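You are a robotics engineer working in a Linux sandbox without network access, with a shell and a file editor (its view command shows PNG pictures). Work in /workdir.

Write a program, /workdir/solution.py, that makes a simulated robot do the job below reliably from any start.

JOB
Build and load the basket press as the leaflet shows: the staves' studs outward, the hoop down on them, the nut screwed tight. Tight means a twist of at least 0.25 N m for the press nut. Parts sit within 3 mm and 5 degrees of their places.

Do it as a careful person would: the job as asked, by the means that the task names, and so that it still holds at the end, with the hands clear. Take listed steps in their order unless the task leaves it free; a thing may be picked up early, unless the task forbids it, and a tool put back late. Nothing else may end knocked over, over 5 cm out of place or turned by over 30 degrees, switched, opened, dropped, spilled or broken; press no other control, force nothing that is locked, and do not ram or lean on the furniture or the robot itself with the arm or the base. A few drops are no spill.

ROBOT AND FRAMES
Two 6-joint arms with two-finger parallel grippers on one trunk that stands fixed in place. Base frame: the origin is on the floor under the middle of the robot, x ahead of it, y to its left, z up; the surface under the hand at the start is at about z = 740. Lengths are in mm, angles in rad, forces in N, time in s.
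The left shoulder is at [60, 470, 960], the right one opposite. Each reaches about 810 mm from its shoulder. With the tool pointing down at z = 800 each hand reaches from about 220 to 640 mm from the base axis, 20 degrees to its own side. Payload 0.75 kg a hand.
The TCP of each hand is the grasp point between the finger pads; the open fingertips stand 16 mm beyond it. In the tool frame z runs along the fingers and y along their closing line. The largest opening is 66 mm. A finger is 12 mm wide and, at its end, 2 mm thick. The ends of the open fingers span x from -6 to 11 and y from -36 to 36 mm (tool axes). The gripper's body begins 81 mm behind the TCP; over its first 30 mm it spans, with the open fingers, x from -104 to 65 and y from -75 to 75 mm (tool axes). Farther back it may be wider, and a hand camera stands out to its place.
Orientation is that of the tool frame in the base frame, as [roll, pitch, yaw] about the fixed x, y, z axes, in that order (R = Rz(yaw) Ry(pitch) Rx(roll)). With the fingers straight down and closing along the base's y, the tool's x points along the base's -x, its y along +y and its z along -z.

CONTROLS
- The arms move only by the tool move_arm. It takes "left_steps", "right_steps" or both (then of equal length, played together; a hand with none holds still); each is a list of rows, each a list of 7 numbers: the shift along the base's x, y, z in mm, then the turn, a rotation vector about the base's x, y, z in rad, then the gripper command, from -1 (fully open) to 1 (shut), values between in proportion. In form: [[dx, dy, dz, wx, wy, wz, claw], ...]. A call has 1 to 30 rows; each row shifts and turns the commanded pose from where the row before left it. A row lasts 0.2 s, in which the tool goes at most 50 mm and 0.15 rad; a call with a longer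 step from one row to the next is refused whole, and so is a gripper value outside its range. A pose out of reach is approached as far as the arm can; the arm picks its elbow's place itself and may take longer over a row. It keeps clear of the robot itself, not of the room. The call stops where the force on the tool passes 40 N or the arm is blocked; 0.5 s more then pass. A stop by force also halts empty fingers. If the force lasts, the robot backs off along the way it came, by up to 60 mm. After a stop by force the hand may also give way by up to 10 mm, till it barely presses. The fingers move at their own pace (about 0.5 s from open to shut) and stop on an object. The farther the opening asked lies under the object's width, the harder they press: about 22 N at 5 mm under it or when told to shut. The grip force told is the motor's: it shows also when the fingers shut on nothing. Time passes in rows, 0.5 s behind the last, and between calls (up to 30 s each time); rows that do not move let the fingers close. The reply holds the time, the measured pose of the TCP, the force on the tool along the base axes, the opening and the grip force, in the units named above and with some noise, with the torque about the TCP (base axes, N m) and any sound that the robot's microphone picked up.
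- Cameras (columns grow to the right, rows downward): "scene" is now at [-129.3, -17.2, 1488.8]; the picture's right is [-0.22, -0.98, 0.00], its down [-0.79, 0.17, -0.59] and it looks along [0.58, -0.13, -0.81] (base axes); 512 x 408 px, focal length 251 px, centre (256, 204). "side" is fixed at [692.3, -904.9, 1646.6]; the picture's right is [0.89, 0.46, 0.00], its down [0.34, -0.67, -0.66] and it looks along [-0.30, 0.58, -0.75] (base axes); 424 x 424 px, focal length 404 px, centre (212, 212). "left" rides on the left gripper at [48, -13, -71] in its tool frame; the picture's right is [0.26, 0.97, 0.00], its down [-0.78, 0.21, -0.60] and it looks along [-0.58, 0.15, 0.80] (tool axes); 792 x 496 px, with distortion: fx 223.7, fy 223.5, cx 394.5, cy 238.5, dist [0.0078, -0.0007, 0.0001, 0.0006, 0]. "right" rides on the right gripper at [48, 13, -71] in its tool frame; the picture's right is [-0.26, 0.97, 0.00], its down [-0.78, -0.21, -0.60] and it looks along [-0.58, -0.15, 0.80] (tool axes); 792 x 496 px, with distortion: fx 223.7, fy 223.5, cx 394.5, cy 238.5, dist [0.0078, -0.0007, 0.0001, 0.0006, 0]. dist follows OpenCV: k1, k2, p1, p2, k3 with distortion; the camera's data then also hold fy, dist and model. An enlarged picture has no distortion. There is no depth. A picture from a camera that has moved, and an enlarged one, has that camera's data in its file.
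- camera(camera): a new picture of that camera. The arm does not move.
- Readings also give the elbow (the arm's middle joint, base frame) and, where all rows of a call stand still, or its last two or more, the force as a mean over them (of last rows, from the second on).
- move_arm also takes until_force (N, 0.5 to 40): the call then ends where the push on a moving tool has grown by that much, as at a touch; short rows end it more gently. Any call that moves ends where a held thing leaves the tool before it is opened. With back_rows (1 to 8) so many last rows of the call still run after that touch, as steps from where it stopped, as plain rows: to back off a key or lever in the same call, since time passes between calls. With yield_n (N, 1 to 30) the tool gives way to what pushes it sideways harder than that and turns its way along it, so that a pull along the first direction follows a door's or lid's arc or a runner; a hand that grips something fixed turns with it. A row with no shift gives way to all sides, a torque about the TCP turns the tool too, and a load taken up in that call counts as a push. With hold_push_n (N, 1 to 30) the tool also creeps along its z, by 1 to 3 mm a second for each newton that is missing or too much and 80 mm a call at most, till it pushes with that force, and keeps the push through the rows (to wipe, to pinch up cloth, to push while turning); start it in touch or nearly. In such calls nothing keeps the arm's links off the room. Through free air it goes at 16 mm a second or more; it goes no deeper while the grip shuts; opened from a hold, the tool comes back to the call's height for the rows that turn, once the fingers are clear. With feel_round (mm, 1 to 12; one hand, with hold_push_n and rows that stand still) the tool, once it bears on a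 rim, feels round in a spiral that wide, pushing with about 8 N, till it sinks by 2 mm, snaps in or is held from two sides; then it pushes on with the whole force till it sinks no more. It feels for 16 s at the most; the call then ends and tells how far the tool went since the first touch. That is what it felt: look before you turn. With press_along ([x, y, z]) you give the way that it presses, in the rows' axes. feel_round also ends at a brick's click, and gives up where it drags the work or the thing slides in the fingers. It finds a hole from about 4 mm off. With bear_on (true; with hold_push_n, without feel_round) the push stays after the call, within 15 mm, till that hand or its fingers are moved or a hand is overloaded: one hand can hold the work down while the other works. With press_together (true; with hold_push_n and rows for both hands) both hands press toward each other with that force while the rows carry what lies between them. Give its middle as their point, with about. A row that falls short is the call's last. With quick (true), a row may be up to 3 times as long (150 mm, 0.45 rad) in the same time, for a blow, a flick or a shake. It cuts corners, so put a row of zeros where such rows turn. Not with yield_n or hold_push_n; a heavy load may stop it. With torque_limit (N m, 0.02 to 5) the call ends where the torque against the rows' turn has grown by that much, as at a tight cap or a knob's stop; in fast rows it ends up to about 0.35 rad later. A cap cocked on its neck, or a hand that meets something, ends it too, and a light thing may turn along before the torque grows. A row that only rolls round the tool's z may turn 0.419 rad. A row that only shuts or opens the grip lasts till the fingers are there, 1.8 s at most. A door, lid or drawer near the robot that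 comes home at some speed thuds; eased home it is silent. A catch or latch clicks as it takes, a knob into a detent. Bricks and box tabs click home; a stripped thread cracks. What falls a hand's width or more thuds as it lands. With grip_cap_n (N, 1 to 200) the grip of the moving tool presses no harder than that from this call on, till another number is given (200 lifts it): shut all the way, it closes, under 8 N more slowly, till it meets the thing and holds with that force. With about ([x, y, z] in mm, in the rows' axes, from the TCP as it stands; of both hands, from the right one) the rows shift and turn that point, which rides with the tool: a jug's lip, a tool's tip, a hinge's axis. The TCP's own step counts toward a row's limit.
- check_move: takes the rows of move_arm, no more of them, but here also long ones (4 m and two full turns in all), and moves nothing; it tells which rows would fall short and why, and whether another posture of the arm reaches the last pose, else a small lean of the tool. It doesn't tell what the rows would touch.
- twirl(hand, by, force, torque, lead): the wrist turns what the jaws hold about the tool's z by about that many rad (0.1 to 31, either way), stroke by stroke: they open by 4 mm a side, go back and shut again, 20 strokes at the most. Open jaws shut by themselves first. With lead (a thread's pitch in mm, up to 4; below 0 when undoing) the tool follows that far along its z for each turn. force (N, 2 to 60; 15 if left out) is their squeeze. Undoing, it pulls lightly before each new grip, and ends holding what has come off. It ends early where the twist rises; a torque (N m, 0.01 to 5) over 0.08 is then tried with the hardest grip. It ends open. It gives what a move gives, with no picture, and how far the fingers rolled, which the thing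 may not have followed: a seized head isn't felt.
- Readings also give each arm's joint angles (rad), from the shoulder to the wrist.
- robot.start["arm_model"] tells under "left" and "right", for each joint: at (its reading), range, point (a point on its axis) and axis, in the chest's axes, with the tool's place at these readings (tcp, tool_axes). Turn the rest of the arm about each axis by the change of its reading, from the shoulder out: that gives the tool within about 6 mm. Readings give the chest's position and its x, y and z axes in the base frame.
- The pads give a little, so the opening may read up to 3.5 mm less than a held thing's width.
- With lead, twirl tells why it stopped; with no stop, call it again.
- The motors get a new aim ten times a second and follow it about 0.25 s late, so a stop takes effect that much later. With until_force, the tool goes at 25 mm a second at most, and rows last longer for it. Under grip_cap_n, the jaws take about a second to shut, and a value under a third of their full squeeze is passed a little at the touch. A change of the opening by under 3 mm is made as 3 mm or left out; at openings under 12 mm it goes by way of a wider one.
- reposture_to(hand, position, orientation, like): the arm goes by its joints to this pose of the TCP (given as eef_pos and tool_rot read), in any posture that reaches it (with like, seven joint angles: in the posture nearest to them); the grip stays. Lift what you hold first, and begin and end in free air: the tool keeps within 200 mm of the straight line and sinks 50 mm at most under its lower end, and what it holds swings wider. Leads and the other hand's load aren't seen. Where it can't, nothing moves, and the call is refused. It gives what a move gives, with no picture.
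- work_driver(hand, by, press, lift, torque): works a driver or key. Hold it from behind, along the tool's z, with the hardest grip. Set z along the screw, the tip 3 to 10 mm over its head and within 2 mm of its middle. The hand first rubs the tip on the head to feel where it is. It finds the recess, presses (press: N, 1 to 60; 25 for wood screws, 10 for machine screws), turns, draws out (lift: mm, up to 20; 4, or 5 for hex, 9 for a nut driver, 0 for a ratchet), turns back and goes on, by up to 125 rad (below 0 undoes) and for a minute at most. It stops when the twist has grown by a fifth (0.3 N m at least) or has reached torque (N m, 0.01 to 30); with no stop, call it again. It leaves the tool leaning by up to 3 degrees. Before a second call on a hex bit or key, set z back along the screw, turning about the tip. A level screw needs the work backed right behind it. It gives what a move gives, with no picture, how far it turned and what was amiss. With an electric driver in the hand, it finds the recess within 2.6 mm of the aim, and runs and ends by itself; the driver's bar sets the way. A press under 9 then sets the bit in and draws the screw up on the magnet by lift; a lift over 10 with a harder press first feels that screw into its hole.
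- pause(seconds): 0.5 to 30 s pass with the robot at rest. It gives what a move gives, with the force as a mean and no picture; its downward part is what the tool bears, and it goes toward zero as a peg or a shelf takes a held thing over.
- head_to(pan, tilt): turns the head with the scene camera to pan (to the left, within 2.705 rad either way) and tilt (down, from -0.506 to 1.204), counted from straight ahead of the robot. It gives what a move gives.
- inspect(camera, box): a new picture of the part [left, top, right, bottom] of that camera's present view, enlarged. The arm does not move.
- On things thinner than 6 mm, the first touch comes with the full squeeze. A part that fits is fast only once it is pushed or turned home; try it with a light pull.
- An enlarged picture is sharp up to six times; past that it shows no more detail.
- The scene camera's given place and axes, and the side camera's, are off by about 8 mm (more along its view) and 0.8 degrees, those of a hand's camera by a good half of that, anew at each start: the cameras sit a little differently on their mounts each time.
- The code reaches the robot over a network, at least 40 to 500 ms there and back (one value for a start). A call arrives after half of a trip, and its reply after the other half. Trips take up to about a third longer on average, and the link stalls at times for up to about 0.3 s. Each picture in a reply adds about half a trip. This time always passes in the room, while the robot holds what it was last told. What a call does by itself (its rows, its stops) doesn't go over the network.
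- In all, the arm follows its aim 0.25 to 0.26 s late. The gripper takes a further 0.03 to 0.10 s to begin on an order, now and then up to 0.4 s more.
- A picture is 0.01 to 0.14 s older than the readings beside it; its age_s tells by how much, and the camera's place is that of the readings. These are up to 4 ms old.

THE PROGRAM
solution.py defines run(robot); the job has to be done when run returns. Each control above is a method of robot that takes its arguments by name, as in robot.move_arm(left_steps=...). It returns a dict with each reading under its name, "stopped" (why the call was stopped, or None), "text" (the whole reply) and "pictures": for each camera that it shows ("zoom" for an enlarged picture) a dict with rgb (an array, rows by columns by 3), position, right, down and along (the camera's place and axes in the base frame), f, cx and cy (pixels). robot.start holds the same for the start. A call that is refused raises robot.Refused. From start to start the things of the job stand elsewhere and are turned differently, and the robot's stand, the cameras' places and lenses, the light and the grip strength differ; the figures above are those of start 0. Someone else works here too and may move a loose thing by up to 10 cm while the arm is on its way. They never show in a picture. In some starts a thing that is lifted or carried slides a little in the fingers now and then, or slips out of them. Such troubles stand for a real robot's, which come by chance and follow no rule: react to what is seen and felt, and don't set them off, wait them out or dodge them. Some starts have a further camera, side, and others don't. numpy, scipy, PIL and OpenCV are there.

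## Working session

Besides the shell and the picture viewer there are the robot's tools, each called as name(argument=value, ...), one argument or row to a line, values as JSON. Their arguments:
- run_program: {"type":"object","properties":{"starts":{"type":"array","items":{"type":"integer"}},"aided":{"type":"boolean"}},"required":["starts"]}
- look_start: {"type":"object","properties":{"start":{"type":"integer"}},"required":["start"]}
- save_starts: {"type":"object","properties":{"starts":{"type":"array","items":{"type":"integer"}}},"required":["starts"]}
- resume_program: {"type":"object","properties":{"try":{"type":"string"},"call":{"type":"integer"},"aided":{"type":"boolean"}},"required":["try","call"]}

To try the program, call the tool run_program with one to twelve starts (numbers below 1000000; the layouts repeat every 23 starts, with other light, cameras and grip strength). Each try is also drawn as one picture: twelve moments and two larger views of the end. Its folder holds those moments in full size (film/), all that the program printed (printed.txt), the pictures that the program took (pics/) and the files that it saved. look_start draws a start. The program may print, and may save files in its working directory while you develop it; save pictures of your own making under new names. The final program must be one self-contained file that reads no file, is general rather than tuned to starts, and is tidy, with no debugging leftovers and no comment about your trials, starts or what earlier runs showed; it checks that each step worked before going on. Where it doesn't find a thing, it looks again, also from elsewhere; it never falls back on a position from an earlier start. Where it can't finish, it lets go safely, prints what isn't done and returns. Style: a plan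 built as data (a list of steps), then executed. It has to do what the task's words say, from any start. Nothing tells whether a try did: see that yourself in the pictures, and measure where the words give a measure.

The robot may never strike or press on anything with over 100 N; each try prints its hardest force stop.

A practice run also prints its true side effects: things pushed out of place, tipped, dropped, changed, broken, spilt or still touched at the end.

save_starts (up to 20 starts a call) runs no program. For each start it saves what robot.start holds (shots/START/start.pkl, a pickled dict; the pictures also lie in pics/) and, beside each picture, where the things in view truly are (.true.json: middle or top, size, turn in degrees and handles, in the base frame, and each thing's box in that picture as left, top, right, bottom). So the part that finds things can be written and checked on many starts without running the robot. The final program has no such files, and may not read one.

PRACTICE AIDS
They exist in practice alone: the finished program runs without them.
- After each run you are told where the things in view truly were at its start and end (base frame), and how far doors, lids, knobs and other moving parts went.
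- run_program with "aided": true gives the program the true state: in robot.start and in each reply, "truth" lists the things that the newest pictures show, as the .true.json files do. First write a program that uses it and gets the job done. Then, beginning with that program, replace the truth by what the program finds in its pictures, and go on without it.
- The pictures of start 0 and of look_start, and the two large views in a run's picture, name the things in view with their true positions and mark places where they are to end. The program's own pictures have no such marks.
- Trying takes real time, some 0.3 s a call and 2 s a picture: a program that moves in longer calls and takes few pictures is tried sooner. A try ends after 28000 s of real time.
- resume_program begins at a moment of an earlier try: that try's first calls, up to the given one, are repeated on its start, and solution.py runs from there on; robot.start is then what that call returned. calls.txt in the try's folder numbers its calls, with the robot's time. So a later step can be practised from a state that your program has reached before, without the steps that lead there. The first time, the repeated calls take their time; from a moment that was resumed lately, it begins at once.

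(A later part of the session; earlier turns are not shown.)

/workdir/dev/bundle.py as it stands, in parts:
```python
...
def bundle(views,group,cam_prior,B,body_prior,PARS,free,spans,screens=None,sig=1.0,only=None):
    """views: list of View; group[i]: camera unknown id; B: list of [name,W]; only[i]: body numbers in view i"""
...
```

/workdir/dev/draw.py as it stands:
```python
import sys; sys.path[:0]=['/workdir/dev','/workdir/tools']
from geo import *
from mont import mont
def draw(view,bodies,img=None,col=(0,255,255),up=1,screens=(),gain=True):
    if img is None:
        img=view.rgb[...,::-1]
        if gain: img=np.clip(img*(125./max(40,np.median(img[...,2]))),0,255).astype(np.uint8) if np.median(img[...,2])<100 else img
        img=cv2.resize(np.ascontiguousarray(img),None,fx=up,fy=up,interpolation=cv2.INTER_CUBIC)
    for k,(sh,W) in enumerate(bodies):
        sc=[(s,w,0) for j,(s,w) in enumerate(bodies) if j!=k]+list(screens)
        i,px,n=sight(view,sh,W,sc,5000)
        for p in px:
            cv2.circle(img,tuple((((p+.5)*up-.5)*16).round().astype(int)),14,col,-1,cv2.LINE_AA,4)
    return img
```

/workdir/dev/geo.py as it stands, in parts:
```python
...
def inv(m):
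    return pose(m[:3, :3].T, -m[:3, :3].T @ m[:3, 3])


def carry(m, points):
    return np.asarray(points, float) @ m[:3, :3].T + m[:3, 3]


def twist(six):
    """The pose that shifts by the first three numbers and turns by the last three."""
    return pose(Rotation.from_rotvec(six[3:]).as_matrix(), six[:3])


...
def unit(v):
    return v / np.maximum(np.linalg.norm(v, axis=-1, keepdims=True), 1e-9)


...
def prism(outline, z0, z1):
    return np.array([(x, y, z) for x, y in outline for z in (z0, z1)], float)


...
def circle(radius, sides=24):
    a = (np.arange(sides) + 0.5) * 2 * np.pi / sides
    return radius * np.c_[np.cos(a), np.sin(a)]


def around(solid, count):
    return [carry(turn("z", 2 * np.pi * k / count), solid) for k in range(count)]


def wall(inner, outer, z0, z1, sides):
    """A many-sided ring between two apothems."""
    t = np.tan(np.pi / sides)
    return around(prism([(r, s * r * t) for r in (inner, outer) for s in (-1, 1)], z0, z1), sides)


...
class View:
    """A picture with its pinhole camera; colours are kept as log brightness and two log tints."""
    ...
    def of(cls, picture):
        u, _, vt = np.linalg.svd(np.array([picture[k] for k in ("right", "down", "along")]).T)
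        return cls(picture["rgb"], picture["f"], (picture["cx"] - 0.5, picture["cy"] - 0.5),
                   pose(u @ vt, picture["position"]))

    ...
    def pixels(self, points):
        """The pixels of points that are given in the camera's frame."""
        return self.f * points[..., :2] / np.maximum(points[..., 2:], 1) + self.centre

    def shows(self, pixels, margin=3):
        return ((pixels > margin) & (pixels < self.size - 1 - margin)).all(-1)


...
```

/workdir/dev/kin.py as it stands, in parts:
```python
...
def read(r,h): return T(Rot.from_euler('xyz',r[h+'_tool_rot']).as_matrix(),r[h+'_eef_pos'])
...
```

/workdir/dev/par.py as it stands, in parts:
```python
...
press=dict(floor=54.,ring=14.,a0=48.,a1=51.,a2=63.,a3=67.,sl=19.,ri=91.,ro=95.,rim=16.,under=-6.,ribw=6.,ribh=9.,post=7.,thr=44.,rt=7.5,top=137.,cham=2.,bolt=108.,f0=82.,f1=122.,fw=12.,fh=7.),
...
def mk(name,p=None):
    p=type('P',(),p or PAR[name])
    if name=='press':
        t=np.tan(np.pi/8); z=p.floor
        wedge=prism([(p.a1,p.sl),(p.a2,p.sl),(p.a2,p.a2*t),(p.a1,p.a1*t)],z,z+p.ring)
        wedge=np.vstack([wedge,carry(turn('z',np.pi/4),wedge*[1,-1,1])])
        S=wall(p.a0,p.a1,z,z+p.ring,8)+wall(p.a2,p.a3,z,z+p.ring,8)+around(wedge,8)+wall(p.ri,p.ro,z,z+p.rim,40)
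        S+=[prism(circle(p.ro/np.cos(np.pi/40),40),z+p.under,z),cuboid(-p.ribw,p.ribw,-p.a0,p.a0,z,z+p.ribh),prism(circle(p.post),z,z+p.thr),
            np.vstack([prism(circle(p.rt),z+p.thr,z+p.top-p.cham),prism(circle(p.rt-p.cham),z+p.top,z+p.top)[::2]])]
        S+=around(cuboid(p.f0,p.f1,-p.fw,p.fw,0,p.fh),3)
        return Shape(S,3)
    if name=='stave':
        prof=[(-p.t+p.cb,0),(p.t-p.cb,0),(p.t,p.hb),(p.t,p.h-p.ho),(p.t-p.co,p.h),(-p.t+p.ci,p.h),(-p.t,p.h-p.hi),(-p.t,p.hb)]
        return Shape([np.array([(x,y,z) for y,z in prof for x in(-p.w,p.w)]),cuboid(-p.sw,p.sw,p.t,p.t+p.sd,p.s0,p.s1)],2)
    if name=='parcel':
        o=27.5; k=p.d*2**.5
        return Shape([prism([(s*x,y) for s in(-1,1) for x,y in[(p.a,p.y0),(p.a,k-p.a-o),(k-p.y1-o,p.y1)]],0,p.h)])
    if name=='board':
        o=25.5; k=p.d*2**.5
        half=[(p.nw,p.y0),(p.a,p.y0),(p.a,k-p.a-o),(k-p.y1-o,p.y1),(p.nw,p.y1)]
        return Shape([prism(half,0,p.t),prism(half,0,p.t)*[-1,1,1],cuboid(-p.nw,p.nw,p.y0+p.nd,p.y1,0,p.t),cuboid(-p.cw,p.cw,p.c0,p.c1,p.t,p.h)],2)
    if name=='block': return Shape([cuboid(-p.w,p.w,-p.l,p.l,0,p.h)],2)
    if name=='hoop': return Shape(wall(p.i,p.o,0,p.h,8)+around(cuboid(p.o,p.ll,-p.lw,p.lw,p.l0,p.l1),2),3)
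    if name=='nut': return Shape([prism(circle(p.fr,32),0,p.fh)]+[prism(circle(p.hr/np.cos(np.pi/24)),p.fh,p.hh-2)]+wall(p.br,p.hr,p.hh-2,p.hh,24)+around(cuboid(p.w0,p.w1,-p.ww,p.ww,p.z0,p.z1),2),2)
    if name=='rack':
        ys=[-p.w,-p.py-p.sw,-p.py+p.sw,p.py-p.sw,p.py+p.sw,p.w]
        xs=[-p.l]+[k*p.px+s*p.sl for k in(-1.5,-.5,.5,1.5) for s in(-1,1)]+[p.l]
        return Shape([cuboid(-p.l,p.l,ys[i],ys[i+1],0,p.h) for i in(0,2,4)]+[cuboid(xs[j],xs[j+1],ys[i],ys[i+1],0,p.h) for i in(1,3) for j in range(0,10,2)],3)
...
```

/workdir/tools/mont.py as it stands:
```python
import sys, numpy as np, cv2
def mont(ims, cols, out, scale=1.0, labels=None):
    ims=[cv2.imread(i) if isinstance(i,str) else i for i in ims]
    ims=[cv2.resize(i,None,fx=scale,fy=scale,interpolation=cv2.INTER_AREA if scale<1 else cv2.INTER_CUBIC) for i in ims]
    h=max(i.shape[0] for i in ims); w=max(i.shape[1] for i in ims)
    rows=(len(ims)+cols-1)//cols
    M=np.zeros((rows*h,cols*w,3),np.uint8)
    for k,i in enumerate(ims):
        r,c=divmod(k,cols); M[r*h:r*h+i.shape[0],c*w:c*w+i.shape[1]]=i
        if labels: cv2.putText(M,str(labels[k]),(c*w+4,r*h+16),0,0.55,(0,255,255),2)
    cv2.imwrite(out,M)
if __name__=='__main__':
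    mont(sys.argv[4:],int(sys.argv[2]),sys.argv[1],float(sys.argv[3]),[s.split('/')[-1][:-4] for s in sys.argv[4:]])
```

View /workdir/v/a.png

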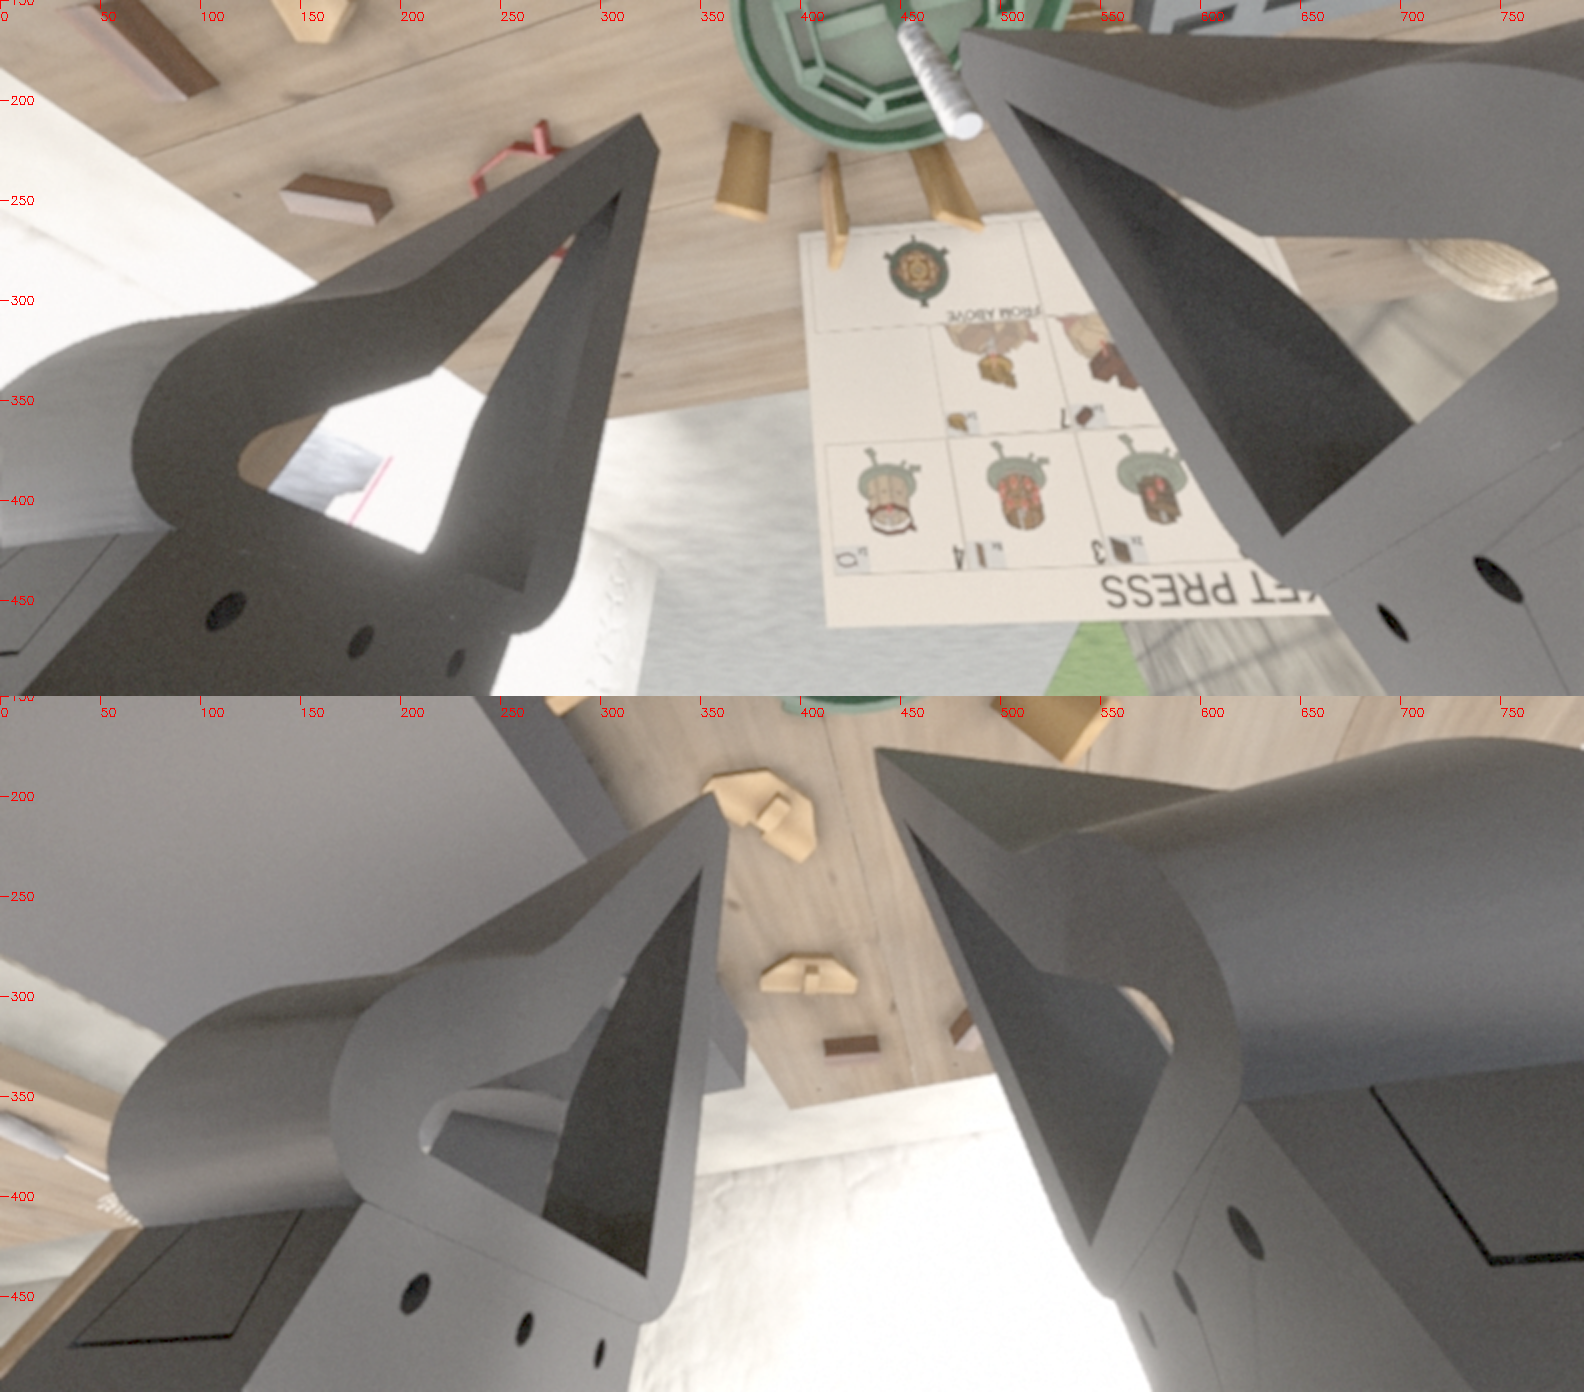

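```bash
cd /workdir/dev && cat > f1.py <<'E'
from draw import *
import pickle,kin
from scipy.optimize import least_squares
np.set_printoptions(precision=2,suppress=True,linewidth=160)
L,MV=pickle.load(open('/workdir/runs/009_start0/log.pkl','rb'))
v=View.of(L[2]['pic']); mount=inv(kin.read(L[2]['r'],'right'))@v.camera
print(mount,v.f,v.centre)
obs=dict(tipA=[(-1,65.9,320,207),(1,65.9,481,164.5),(-1,33.1,356.5,197.5),(1,33.1,437.5,176),(-1,0,397,187)],
tipB=[(-1,65.9,329.5,226),(1,65.9,482,187.5),(-1,33.1,364.5,217),(1,33.1,440,197)],
apex=[(-1,65.9,310,245),(1,65.9,504,201.5),(-1,33.1,351,235),(1,33.1,453.5,212)],
hb=[(-1,65.9,262,447),(1,65.9,641,419),(-1,33.1,323.5,440.5),(1,33.1,544.5,425)],
kink=[(-1,65.9,202.5,294),(1,65.9,617.5,204),(-1,33.1,268.5,278.5),(1,33.1,506.5,228.5)],
bb=[(-1,65.9,87.5,414),(-1,33.1,181,403.5),(1,33.1,620.5,353.5),(1,0,431,372),(-1,0,301,388)],
screw=[(-1,65.9,113,455.5),(1,65.9,749,439.5),(-1,33.1,207.5,448.5),(1,33.1,623,418)],
s2=[(-1,65.9,180.5,471),(1,65.9,696.5,461),(-1,33.1,262,466.5),(1,33.1,592.5,448)],
ob=[(-1,33.1,70,415),(-1,0,171,400),(1,0,636,352)],
bulgeout=[(-1,33.1,54,385),(-1,0,158,366),(1,0,639,322)],
bulgein=[(-1,65.9,66,378),(-1,33.1,166,356),(-1,0,295,345),(1,33.1,621,335)],
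slope=[(-1,65.9,155,292),(-1,33.1,207,284),(-1,0,303,262),(1,0,510,212),(1,33.1,617,197)])
K=list(obs)
def res(x):
    m=inv(twist(x[:6])@mount); r=[]
    for i,k in enumerate(K):
        p=x[6+3*i:9+3*i]
        for s,w,a,b in obs[k]: r+=list((v.pixels(carry(m,[p[0],s*(p[1]+w/2),p[2]]))+.5-(a,b))*(1 if i<9 else .05))
    p=x[6:12]
    return np.r_[r,x[:6]/[3,3,3,.008,.008,.008],(p[2]-16)*2,(p[5]-16)*2]
s=least_squares(res,np.r_[np.zeros(6),np.tile([5,0,-10.],len(K))],loss='soft_l1')
print(s.x[:3],np.degrees(s.x[3:6]))
for i,k in enumerate(K): print(k,s.x[6+3*i:9+3*i])
print(res(s.x).round(1))
E
python3 f1.py; python3 g5.py | cut -c1-250 | head -5
```

```text
[[ -0.26  -0.78  -0.58  48.19]
 [  0.97  -0.21  -0.15  12.78]
 [  0.    -0.6    0.8  -71.19]
 [  0.     0.     0.     1.  ]] 226.4 [395.2 239.2]
[-0.   -2.94  1.67] [ 0.25 -0.    0.16]
tipA [12.29  0.3  16.  ]
tipB [ 2.79  0.3  15.96]
apex [ 5.55  2.45 -1.48]
hb [-14.06   7.57 -55.29]
kink [ 23.08   5.96 -38.09]
bb [ 23.24   7.56 -59.08]
screw [ 15.29   8.3  -61.91]
s2 [  3.34   8.08 -61.96]
ob [ 23.57  25.47 -59.25]
bulgeout [ 26.9   25.87 -57.44]
bulgein [ 27.15   7.82 -56.95]
slope [ 21.74  24.93 -33.05]
[ -0.3  -0.8  -0.7   1.2  -0.6  -0.5  -0.4   0.6  -2.4   0.3  -0.2  -1.6  -0.6   1.   -0.7  -0.7   0.7   1.1   0.1  -0.4  -0.6  -0.3  -0.8   0.6   0.1   0.4
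  -0.5  -1.5  -2.1  -0.   -0.6   0.7   0.5   0.6  -1.5  -2.5   0.1   2.1   1.1  -1.1   0.4   0.3  -4.5  -0.7   0.3  -1.2  -4.7  -0.2   3.1   1.8  -0.1   0.8
   2.   -0.2  81.9 -34.9   0.8   0.2  -0.7   1.3   1.1  -0.1  47.7 -20.    0.5   0.1  -0.6   1.1   0.8  -0.1  -1.8   3.8  -0.3  -0.6   0.2   0.3  -0.1   0.5
  -0.1  -0.6   0.1   0.3   0.1   0.7  -0.4   0.4  -0.4  -1.4   0.    0.    0.2  -0.2  -1.5   0.2  -0.    0.2  -0.4  -0.1  -0.   -1.    0.6   0.5  -0.    0.3
  -0.   -0.1]
['gain'] [2.06 0.81 1.45 0.52 1.46 1.01] {'gain': [1.2, 0.3, -0.5, -0.3, -0.7, 0.2]}
['len'] [2.94 1.82 2.5  0.47 0.48 0.45] {'len': [-2.2, -3.3]}
['base'] [0.48 0.39 0.37 0.36 0.34 0.26] {'base': [-708.8, 19.5, -27.1, -0.1, -0.2, 0.0]}
['grav'] [3.16 1.87 2.47 0.48 0.64 0.69] {'grav': [0.5, 0.8, -0.5]}
['back'] [3.08 1.79 2.42 0.47 0.74 0.66] {'back': [0.2, -0.1, -0.4, 0.1, -0.2, 0.1]}
```

```bash
cd /workdir/dev && cat > f2.py <<'E'
from draw import *
import pickle,kin
np.set_printoptions(precision=2,suppress=True,linewidth=160)
L,MV=pickle.load(open('/workdir/runs/009_start0/log.pkl','rb'))
B,cams,P=pickle.load(open('b2.pkl','rb'))
ims=[]
for i,c in((18,0),(20,9)):
    im=(255*(L[i]['pic']['rgb'][...,::-1]/255.)**.7).astype(np.uint8)
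    ims.append(cv2.resize(im,None,fx=2,fy=2,interpolation=cv2.INTER_CUBIC))
mont(ims,2,'/workdir/v/a.png')
print(B[0],B[1])
E
python3 f2.py
```

```text
['board', array([[   0.94,    0.35,    0.  ,  258.92],
       [  -0.35,    0.94,    0.  , -560.95],
       [  -0.  ,   -0.  ,    1.  ,  740.  ],
       [   0.  ,    0.  ,    0.  ,    1.  ]])] ['board', array([[   0.58,    0.82,   -0.  ,  280.08],
       [  -0.82,    0.58,    0.  , -364.18],
       [   0.  ,    0.  ,    1.  ,  740.  ],
       [   0.  ,    0.  ,    0.  ,    1.  ]])]
```

View /workdir/v/a.png

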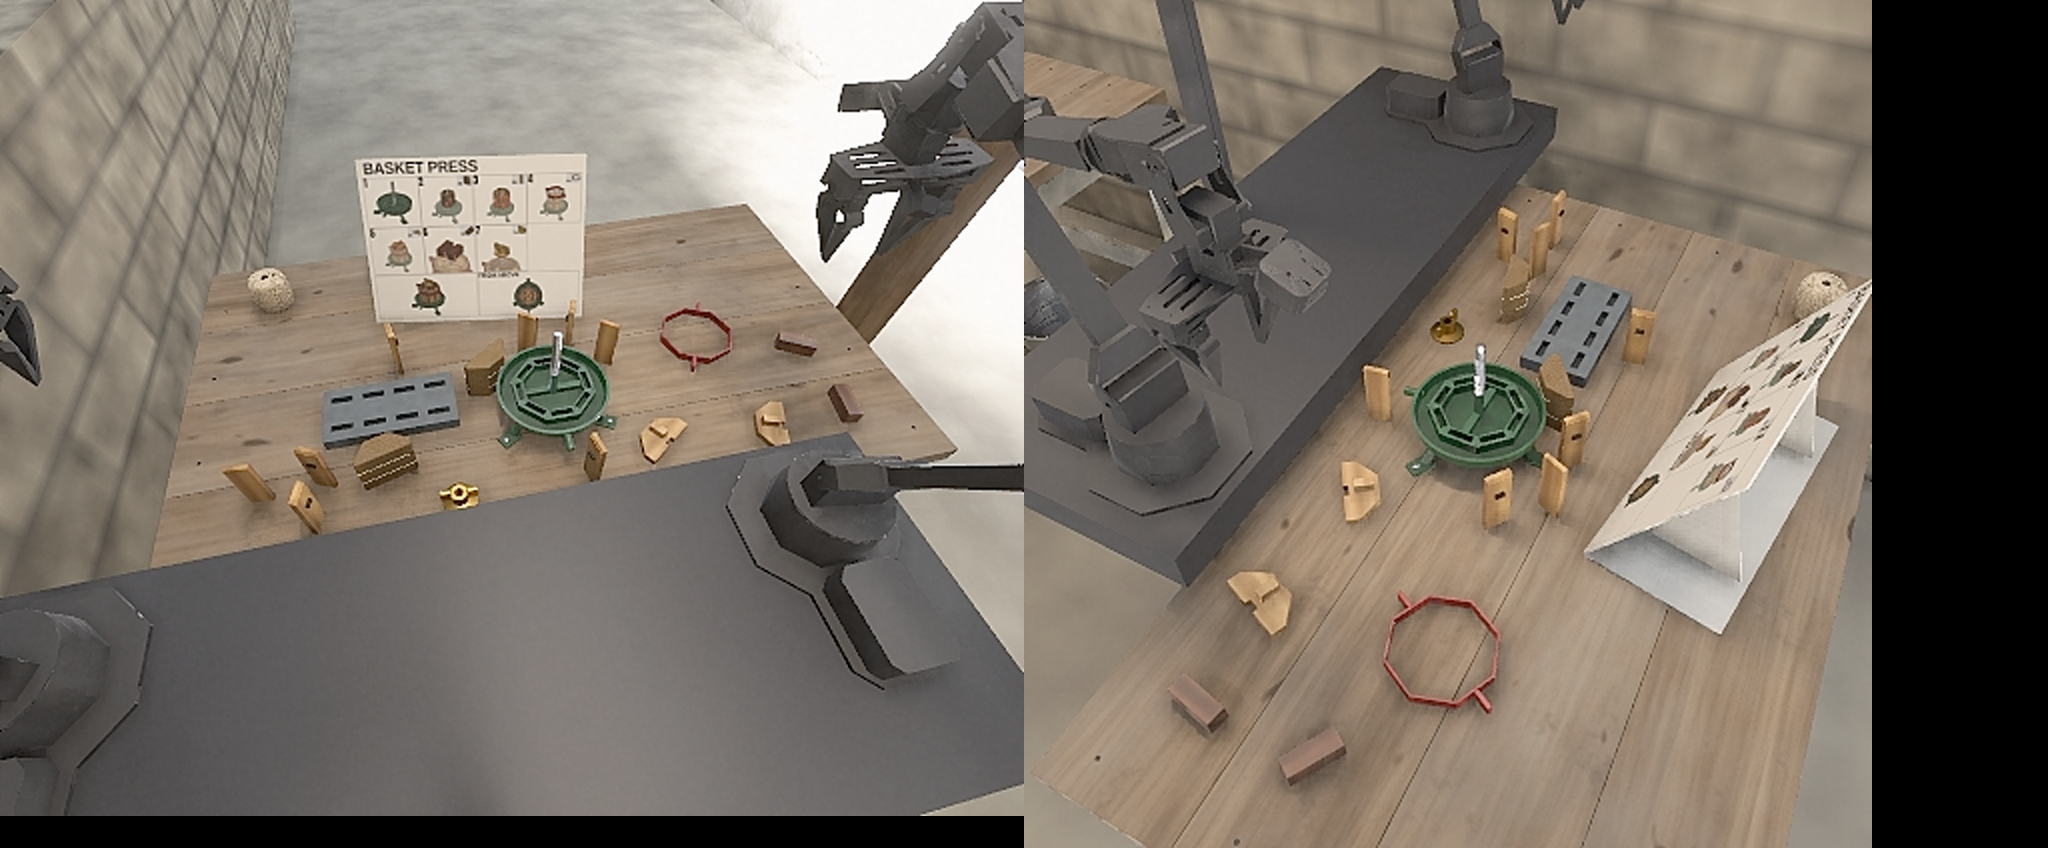

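```bash
cd /workdir/dev && cat > f3.py <<'E'
from draw import *
import pickle,kin
np.set_printoptions(precision=1,suppress=True,linewidth=160)
L,MV=pickle.load(open('/workdir/runs/009_start0/log.pkl','rb'))
B,cams,P=pickle.load(open('b2.pkl','rb'))
vs=View.of(L[18]['pic']);vs.camera=cams[0];vd=View.of(L[20]['pic']);vd.camera=cams[9]
def ray(v,p): return v.camera[:3,3],unit(v.camera[:3,:3]@np.r_[(np.array(p)/2-.5-v.centre)/v.f,1])
def tri(a,b):
    (o1,d1),(o2,d2)=ray(vs,a),ray(vd,(b[0]-1024,b[1])); t=np.linalg.lstsq(np.c_[d1,-d2],o2-o1,rcond=None)[0]
    return o1+t[0]*d1,np.linalg.norm(o1+t[0]*d1-o2-t[1]*d2)
def at(v,p,z): o,d=ray(v,p); return o+d*(z-o[2])/d[2]
print('deck corner',tri((850,432),(1178,561)))
print('leaf br',tri((581,318),(1584,552)),'tr',tri((586,153),(1755,487)),'tl',tri((355,159),(1876,275)))
print('leaf bl',at(vs,(375,322),740),'base',at(vd,(1721-1024,634),740),at(vd,(1838-1024,427),740))
print('deck',at(vs,(0,598),833),at(vd,(1557-1024,107),833),at(vd,(1381-1024,68),833))
print('table',at(vs,(746,205),740),at(vs,(213,275),740),at(vs,(956,454),740),at(vs,(153,560),740))
print('twine',tri((270,290),(1820,296)))
print([ (n,W[:3,3]) for n,W in B if n in('press','rack')])
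E
python3 f3.py; cd ..; python3 tools/mont.py v/a.png 4 0.95 $(for s in 1 2 3 5 6 8 10 12 13 14 17 21; do echo shots/$s/pics/000_scene.png; done)
```

```text
deck corner (array([ 175.5, -606. ,  835.1]), np.float64(6.685938486356731))
leaf br (array([ 588.6, -318. ,  741.7]), np.float64(2.732331925496151)) tr (array([ 741.9, -344.9, 1003.3]), np.float64(5.641715098607413)) tl (array([ 806.5,   68. , 1006.9]), np.float64(2.802000346076454))
leaf bl [670.1  99.3 740. ] base [ 780.4 -349.4  740. ] [851.5  62.4 740. ]
deck [178.8 564.1 833. ] [172.9 609.5 833. ] [-238.8  599.   833. ]
table [ 892.2 -843.9  740. ] [899.3 448.  740. ] [ 143.7 -839.4  740. ] [235.7 447.3 740. ]
twine (array([767.4, 300. , 780.2]), np.float64(3.9336021205755967))
[('press', array([ 380.1, -200. ,  740. ])), ('rack', array([430.2,  80.2, 740. ]))]
```

View /workdir/v/a.png

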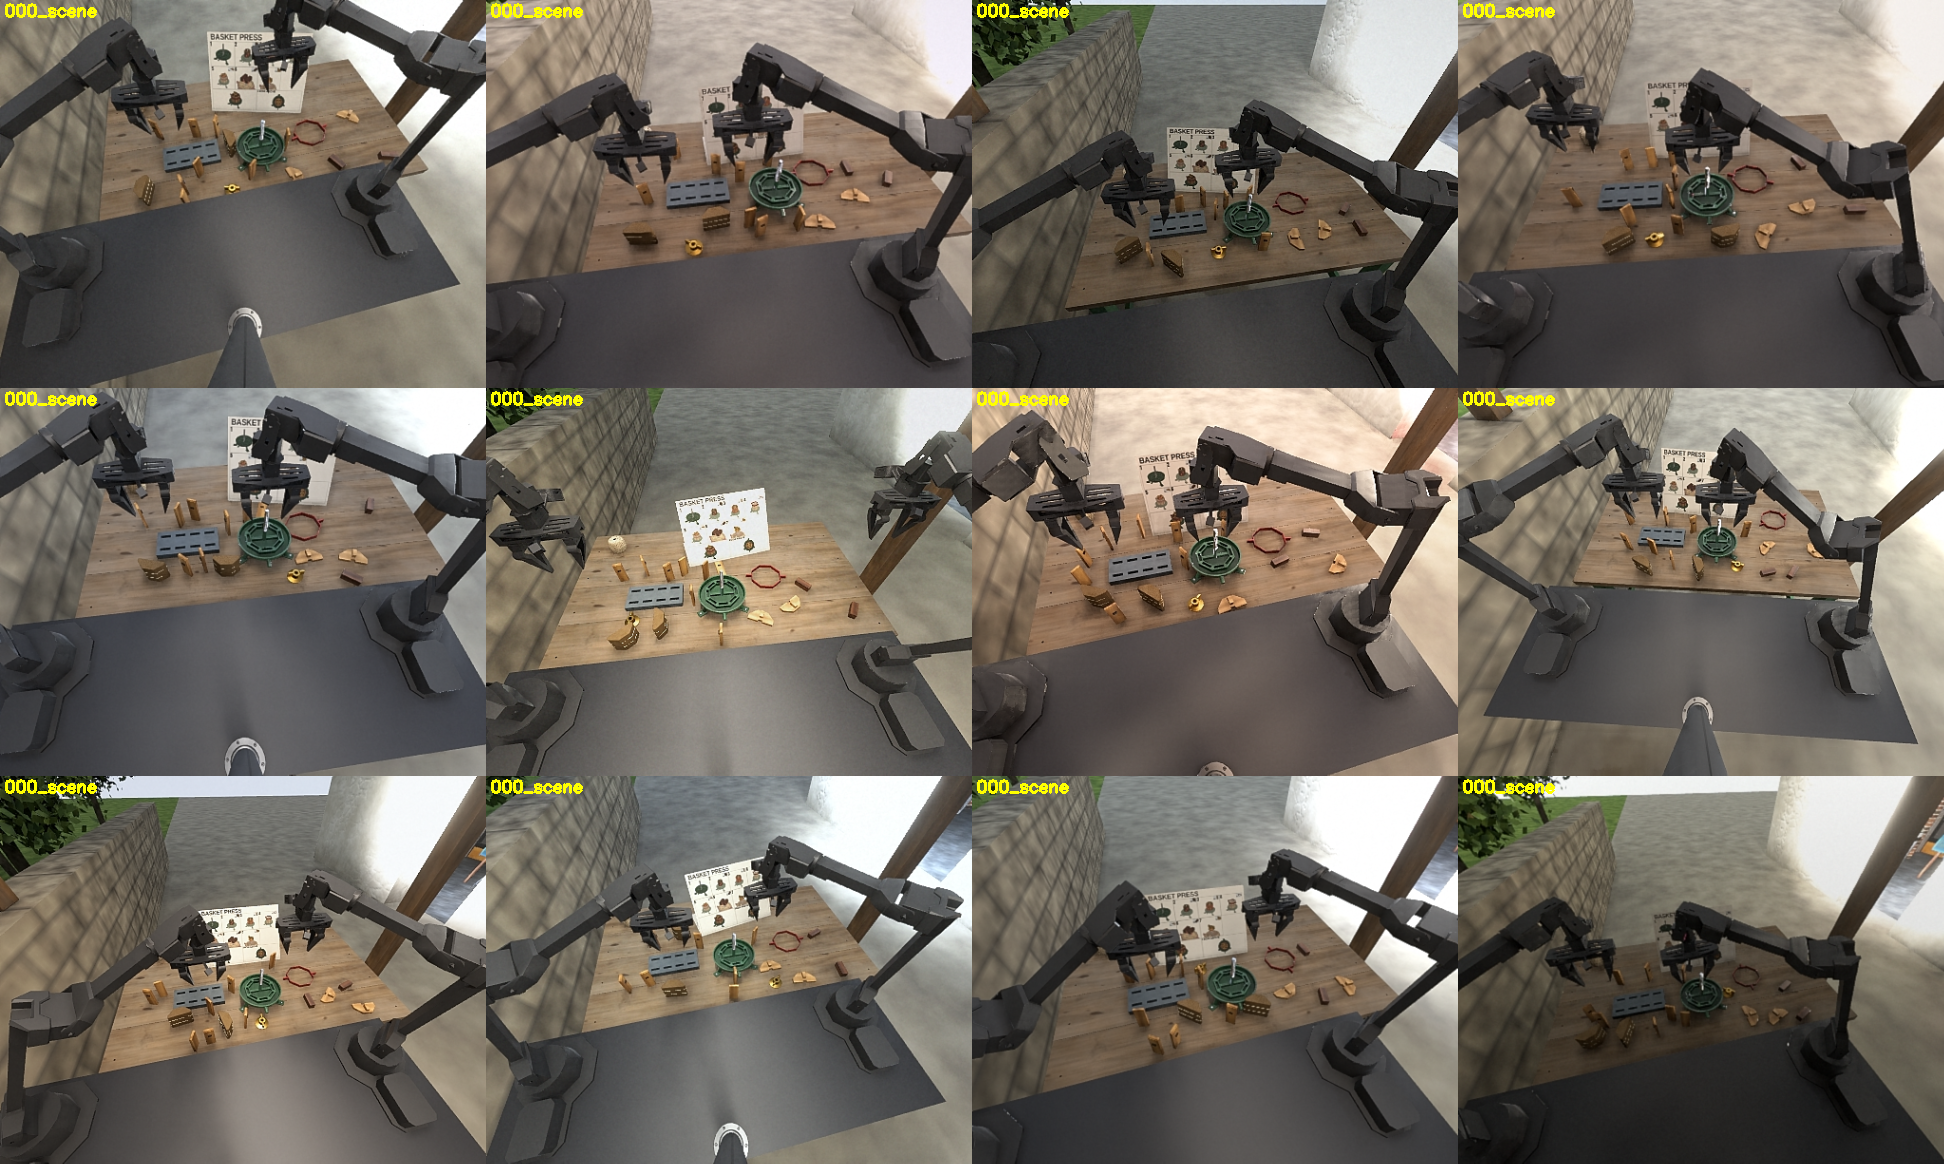

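```bash
cd /workdir/dev
cat > f4.py <<'E'
from bundle import *
L=pickle.load(open('/workdir/runs/007_start0/log.pkl','rb'))
B,cams,P=pickle.load(open('b2.pkl','rb'))
print([(i,l['tag'],l['cam']) for i,l in enumerate(L)])
W=[w for n,w in B if n=='press'][0]
ims=[]
for i in range(len(L)):
    v=View.of(L[i]['pic']); v.camera=cams[i]
    c=carry(inv(v.camera),carry(W,[0,0,60])); p=v.pixels(c); r=135*v.f/c[2]
    if v.shows(p,60) and r>150:
        im=cv2.getRectSubPix(v.rgb,(int(2*r),int(2*r)),tuple(p)); im=cv2.resize(im,(480,480),interpolation=cv2.INTER_CUBIC)
        ims.append((i,(255*(im[...,::-1]/255.)**.7).astype(np.uint8),np.degrees(np.arcsin((v.camera[2,3]-800)/np.linalg.norm(c)))))
print([(i,round(e)) for i,_,e in ims])
ims.sort(key=lambda a:a[2]); ims=ims[:5]+ims[-1:]
mont([a[1] for a in ims],3,'/workdir/v/a.png',labels=[a[0] for a in ims])
E
python3 f4.py
```

```text
[(0, 'press', 'scene'), (1, 'hoop', 'scene'), (2, 'board', 'scene'), (3, 'block', 'scene'), (4, 'nut', 'scene'), (5, 'parcel', 'scene'), (6, 'stave', 'scene'), (7, 'stave2', 'scene'), (8, 'rack', 'scene'), (9, 'press', 'side'), (10, 'hoop', 'side'), (11, 'board', 'side'), (12, 'block', 'side'), (13, 'nut', 'side'), (14, 'parcel', 'side'), (15, 'stave', 'side'), (16, 'stave2', 'side'), (17, 'rack', 'side'), (18, 'press', 'right'), (19, 'press', 'right'), (20, 'press', 'right'), (21, 'press', 'right'), (22, 'press', 'right'), (23, 'press', 'right'), (24, 'press', 'right'), (25, 'press', 'right'), (26, 'press', 'right'), (27, 'press', 'right'), (28, 'press', 'right'), (29, 'press', 'right'), (30, 'press', 'right'), (31, 'press', 'right'), (32, 'hoop', 'right'), (33, 'wide', 'right'), (34, 'hoop', 'right'), (35, 'wide', 'right'), (36, 'hoop', 'right'), (37, 'wide', 'right'), (38, 'block', 'right'), (39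, 'wide', 'right'), (40, 'block', 'right'), (41, 'wide', 'right'), (42, 'block', 'right'), (43, 'wide', 'right'), (44, 'board', 'right'), (45, 'wide', 'right'), (46, 'board', 'right'), (47, 'wide', 'right'), (48, 'board', 'right'), (49, 'wide', 'right'), (50, 'stave2', 'right'), (51, 'wide', 'right'), (52, 'stave2', 'right'), (53, 'wide', 'right'), (54, 'stave2', 'right'), (55, 'wide', 'right'), (56, 'nut', 'right'), (57, 'wide', 'right'), (58, 'nut', 'right'), (59, 'wide', 'right'), (60, 'parcel', 'left'), (61, 'wide', 'left'), (62, 'parcel', 'left'), (63, 'wide', 'left'), (64, 'stave', 'left'), (65, 'wide', 'left'), (66, 'stave', 'left'), (67, 'wide', 'left'), (68, 'stave', 'left'), (69, 'wide', 'left')]
[(0, 51), (9, 48), (18, 81), (19, 81), (20, 54), (21, 54), (22, 53), (23, 53), (24, 64), (25, 64), (26, 76), (27, 76), (28, 54), (29, 54), (30, 81), (31, 81), (54, 52)]
```

View /workdir/v/a.png

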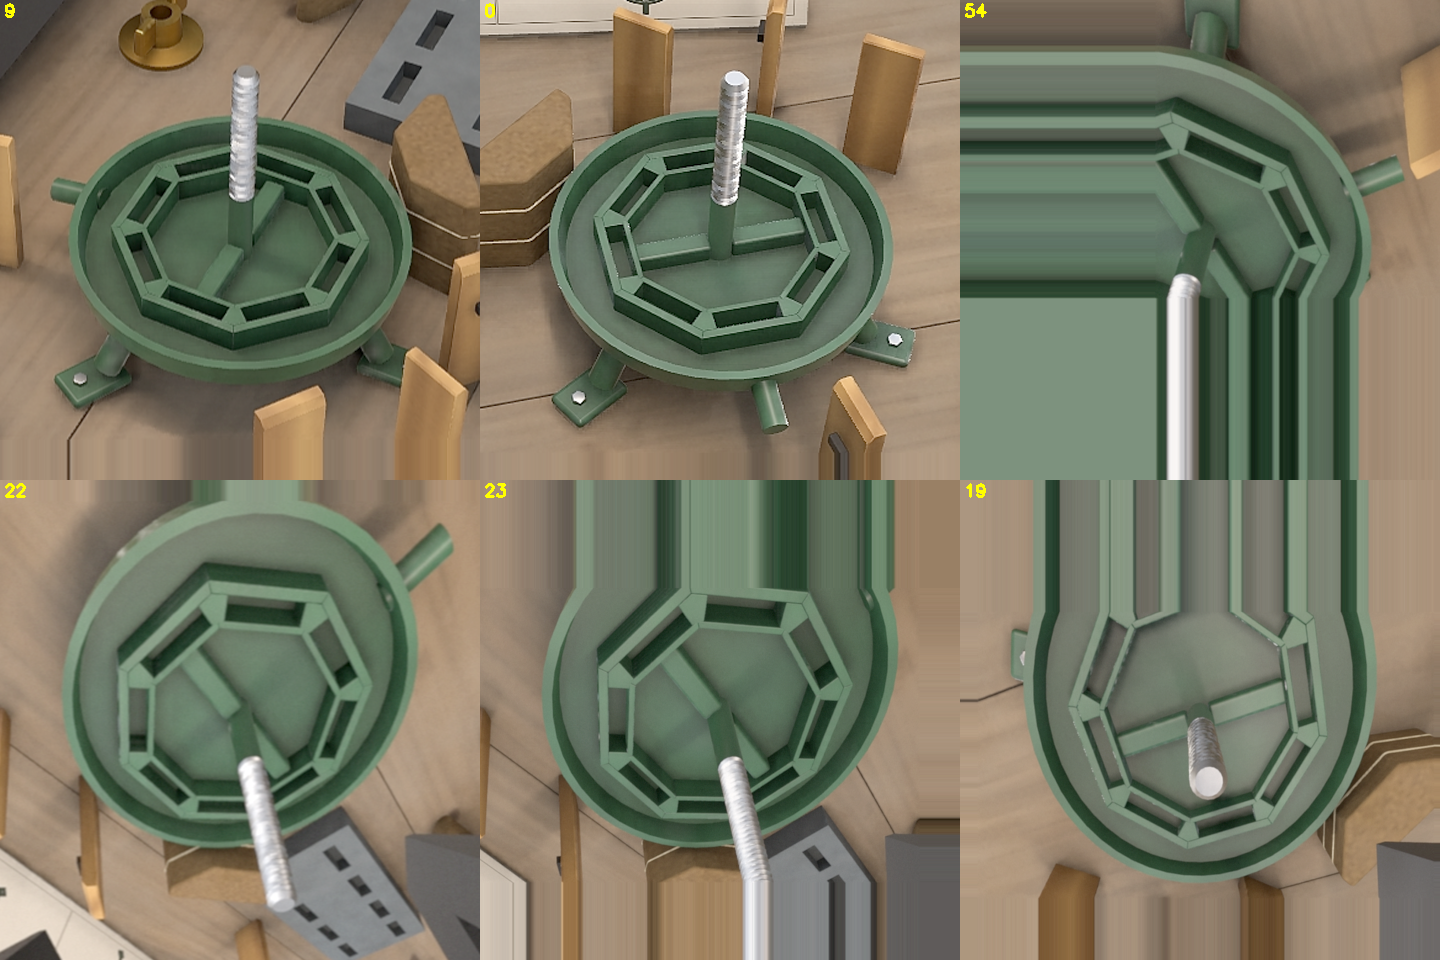

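```bash
cd /workdir/dev && python3 - <<'E'
s=open('par.py').read()
s=s.replace("+wall(p.ri,p.ro,z,z+p.rim,40)","+around(np.array([(r,s*r*np.tan(np.pi/40),z+h) for s in(-1,1) for r,h in((p.ri0,0),(p.ri,p.rim),(p.ro,p.rim),(p.ro0,0))]),40)")
s=s.replace("prism(circle(p.ro/np.cos(np.pi/40),40),z+p.under,z)","np.vstack([prism(circle(p.ro0/np.cos(np.pi/40),40),z,z)[::2],prism(circle(60,40),z-12,z-12)[::2]])")
open('par.py','w').write(s)
E
cat > f5.py <<'E'
from bundle import *
L=pickle.load(open('/workdir/runs/007_start0/log.pkl','rb'))
B,cams,P=pickle.load(open('b2.pkl','rb'))
I=[0,9]+list(range(18,32))
V=[View.of(L[i]['pic']) for i in I]
for v,i in zip(V,I): v.camera=cams[i]
P['press'].update(ri0=87.,ro0=93.)
B=[b for b in B if b[0]=='press']
bundle(V,list(range(len(V))),[np.array([2,2,2,.003,.003,.003])]*2+[np.array([2,2,2,.01,.01,.01])]*14,B,[np.full(6,1e-4)],P,{'press':'ring a0 a1 a2 a3 sl ri ro ri0 ro0 rim ribw ribh post thr rt top f0 f1 fw fh'.split()},[2,2,1.5,1])
sh=mk('press',P['press'])
mont([draw(V[k],[(sh,B[0][1])],up=u) for k,u in((0,2),(6,1))],2,'/workdir/v/a.png')
E
time python3 f5.py
```

```text
2 14095 0.812
2 14060 0.813
1.5 14072 0.814
1 14060 0.813
per view {0: 0.84, 1: 0.76, 2: 0.83, 3: 0.82, 4: 0.8, 5: 0.82, 6: 0.81, 7: 0.83, 8: 0.82, 9: 0.82, 10: 0.8, 11: 0.78, 12: 0.79, 13: 0.85, 14: 0.82, 15: 0.82}
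press ring=15.27(0.06) a0=48.70(0.06) a1=51.62(0.06) a2=62.26(0.07) a3=66.80(0.07) sl=18.37(0.03) ri=90.46(0.10) ro=95.75(0.11) ri0=86.79(0.10) ro0=93.20(0.12) rim=13.46(0.06) ribw=5.59(0.03) ribh=11.06(0.11) post=6.95(0.04) thr=48.17(0.15) rt=7.08(0.02) top=137.90(0.21) f0=80.63(0.37) f1=117.14(0.16) fw=11.81(0.09) fh=7.84(0.23)
real	2m3.521s
user	3m43.729s
sys	0m21.287s
```

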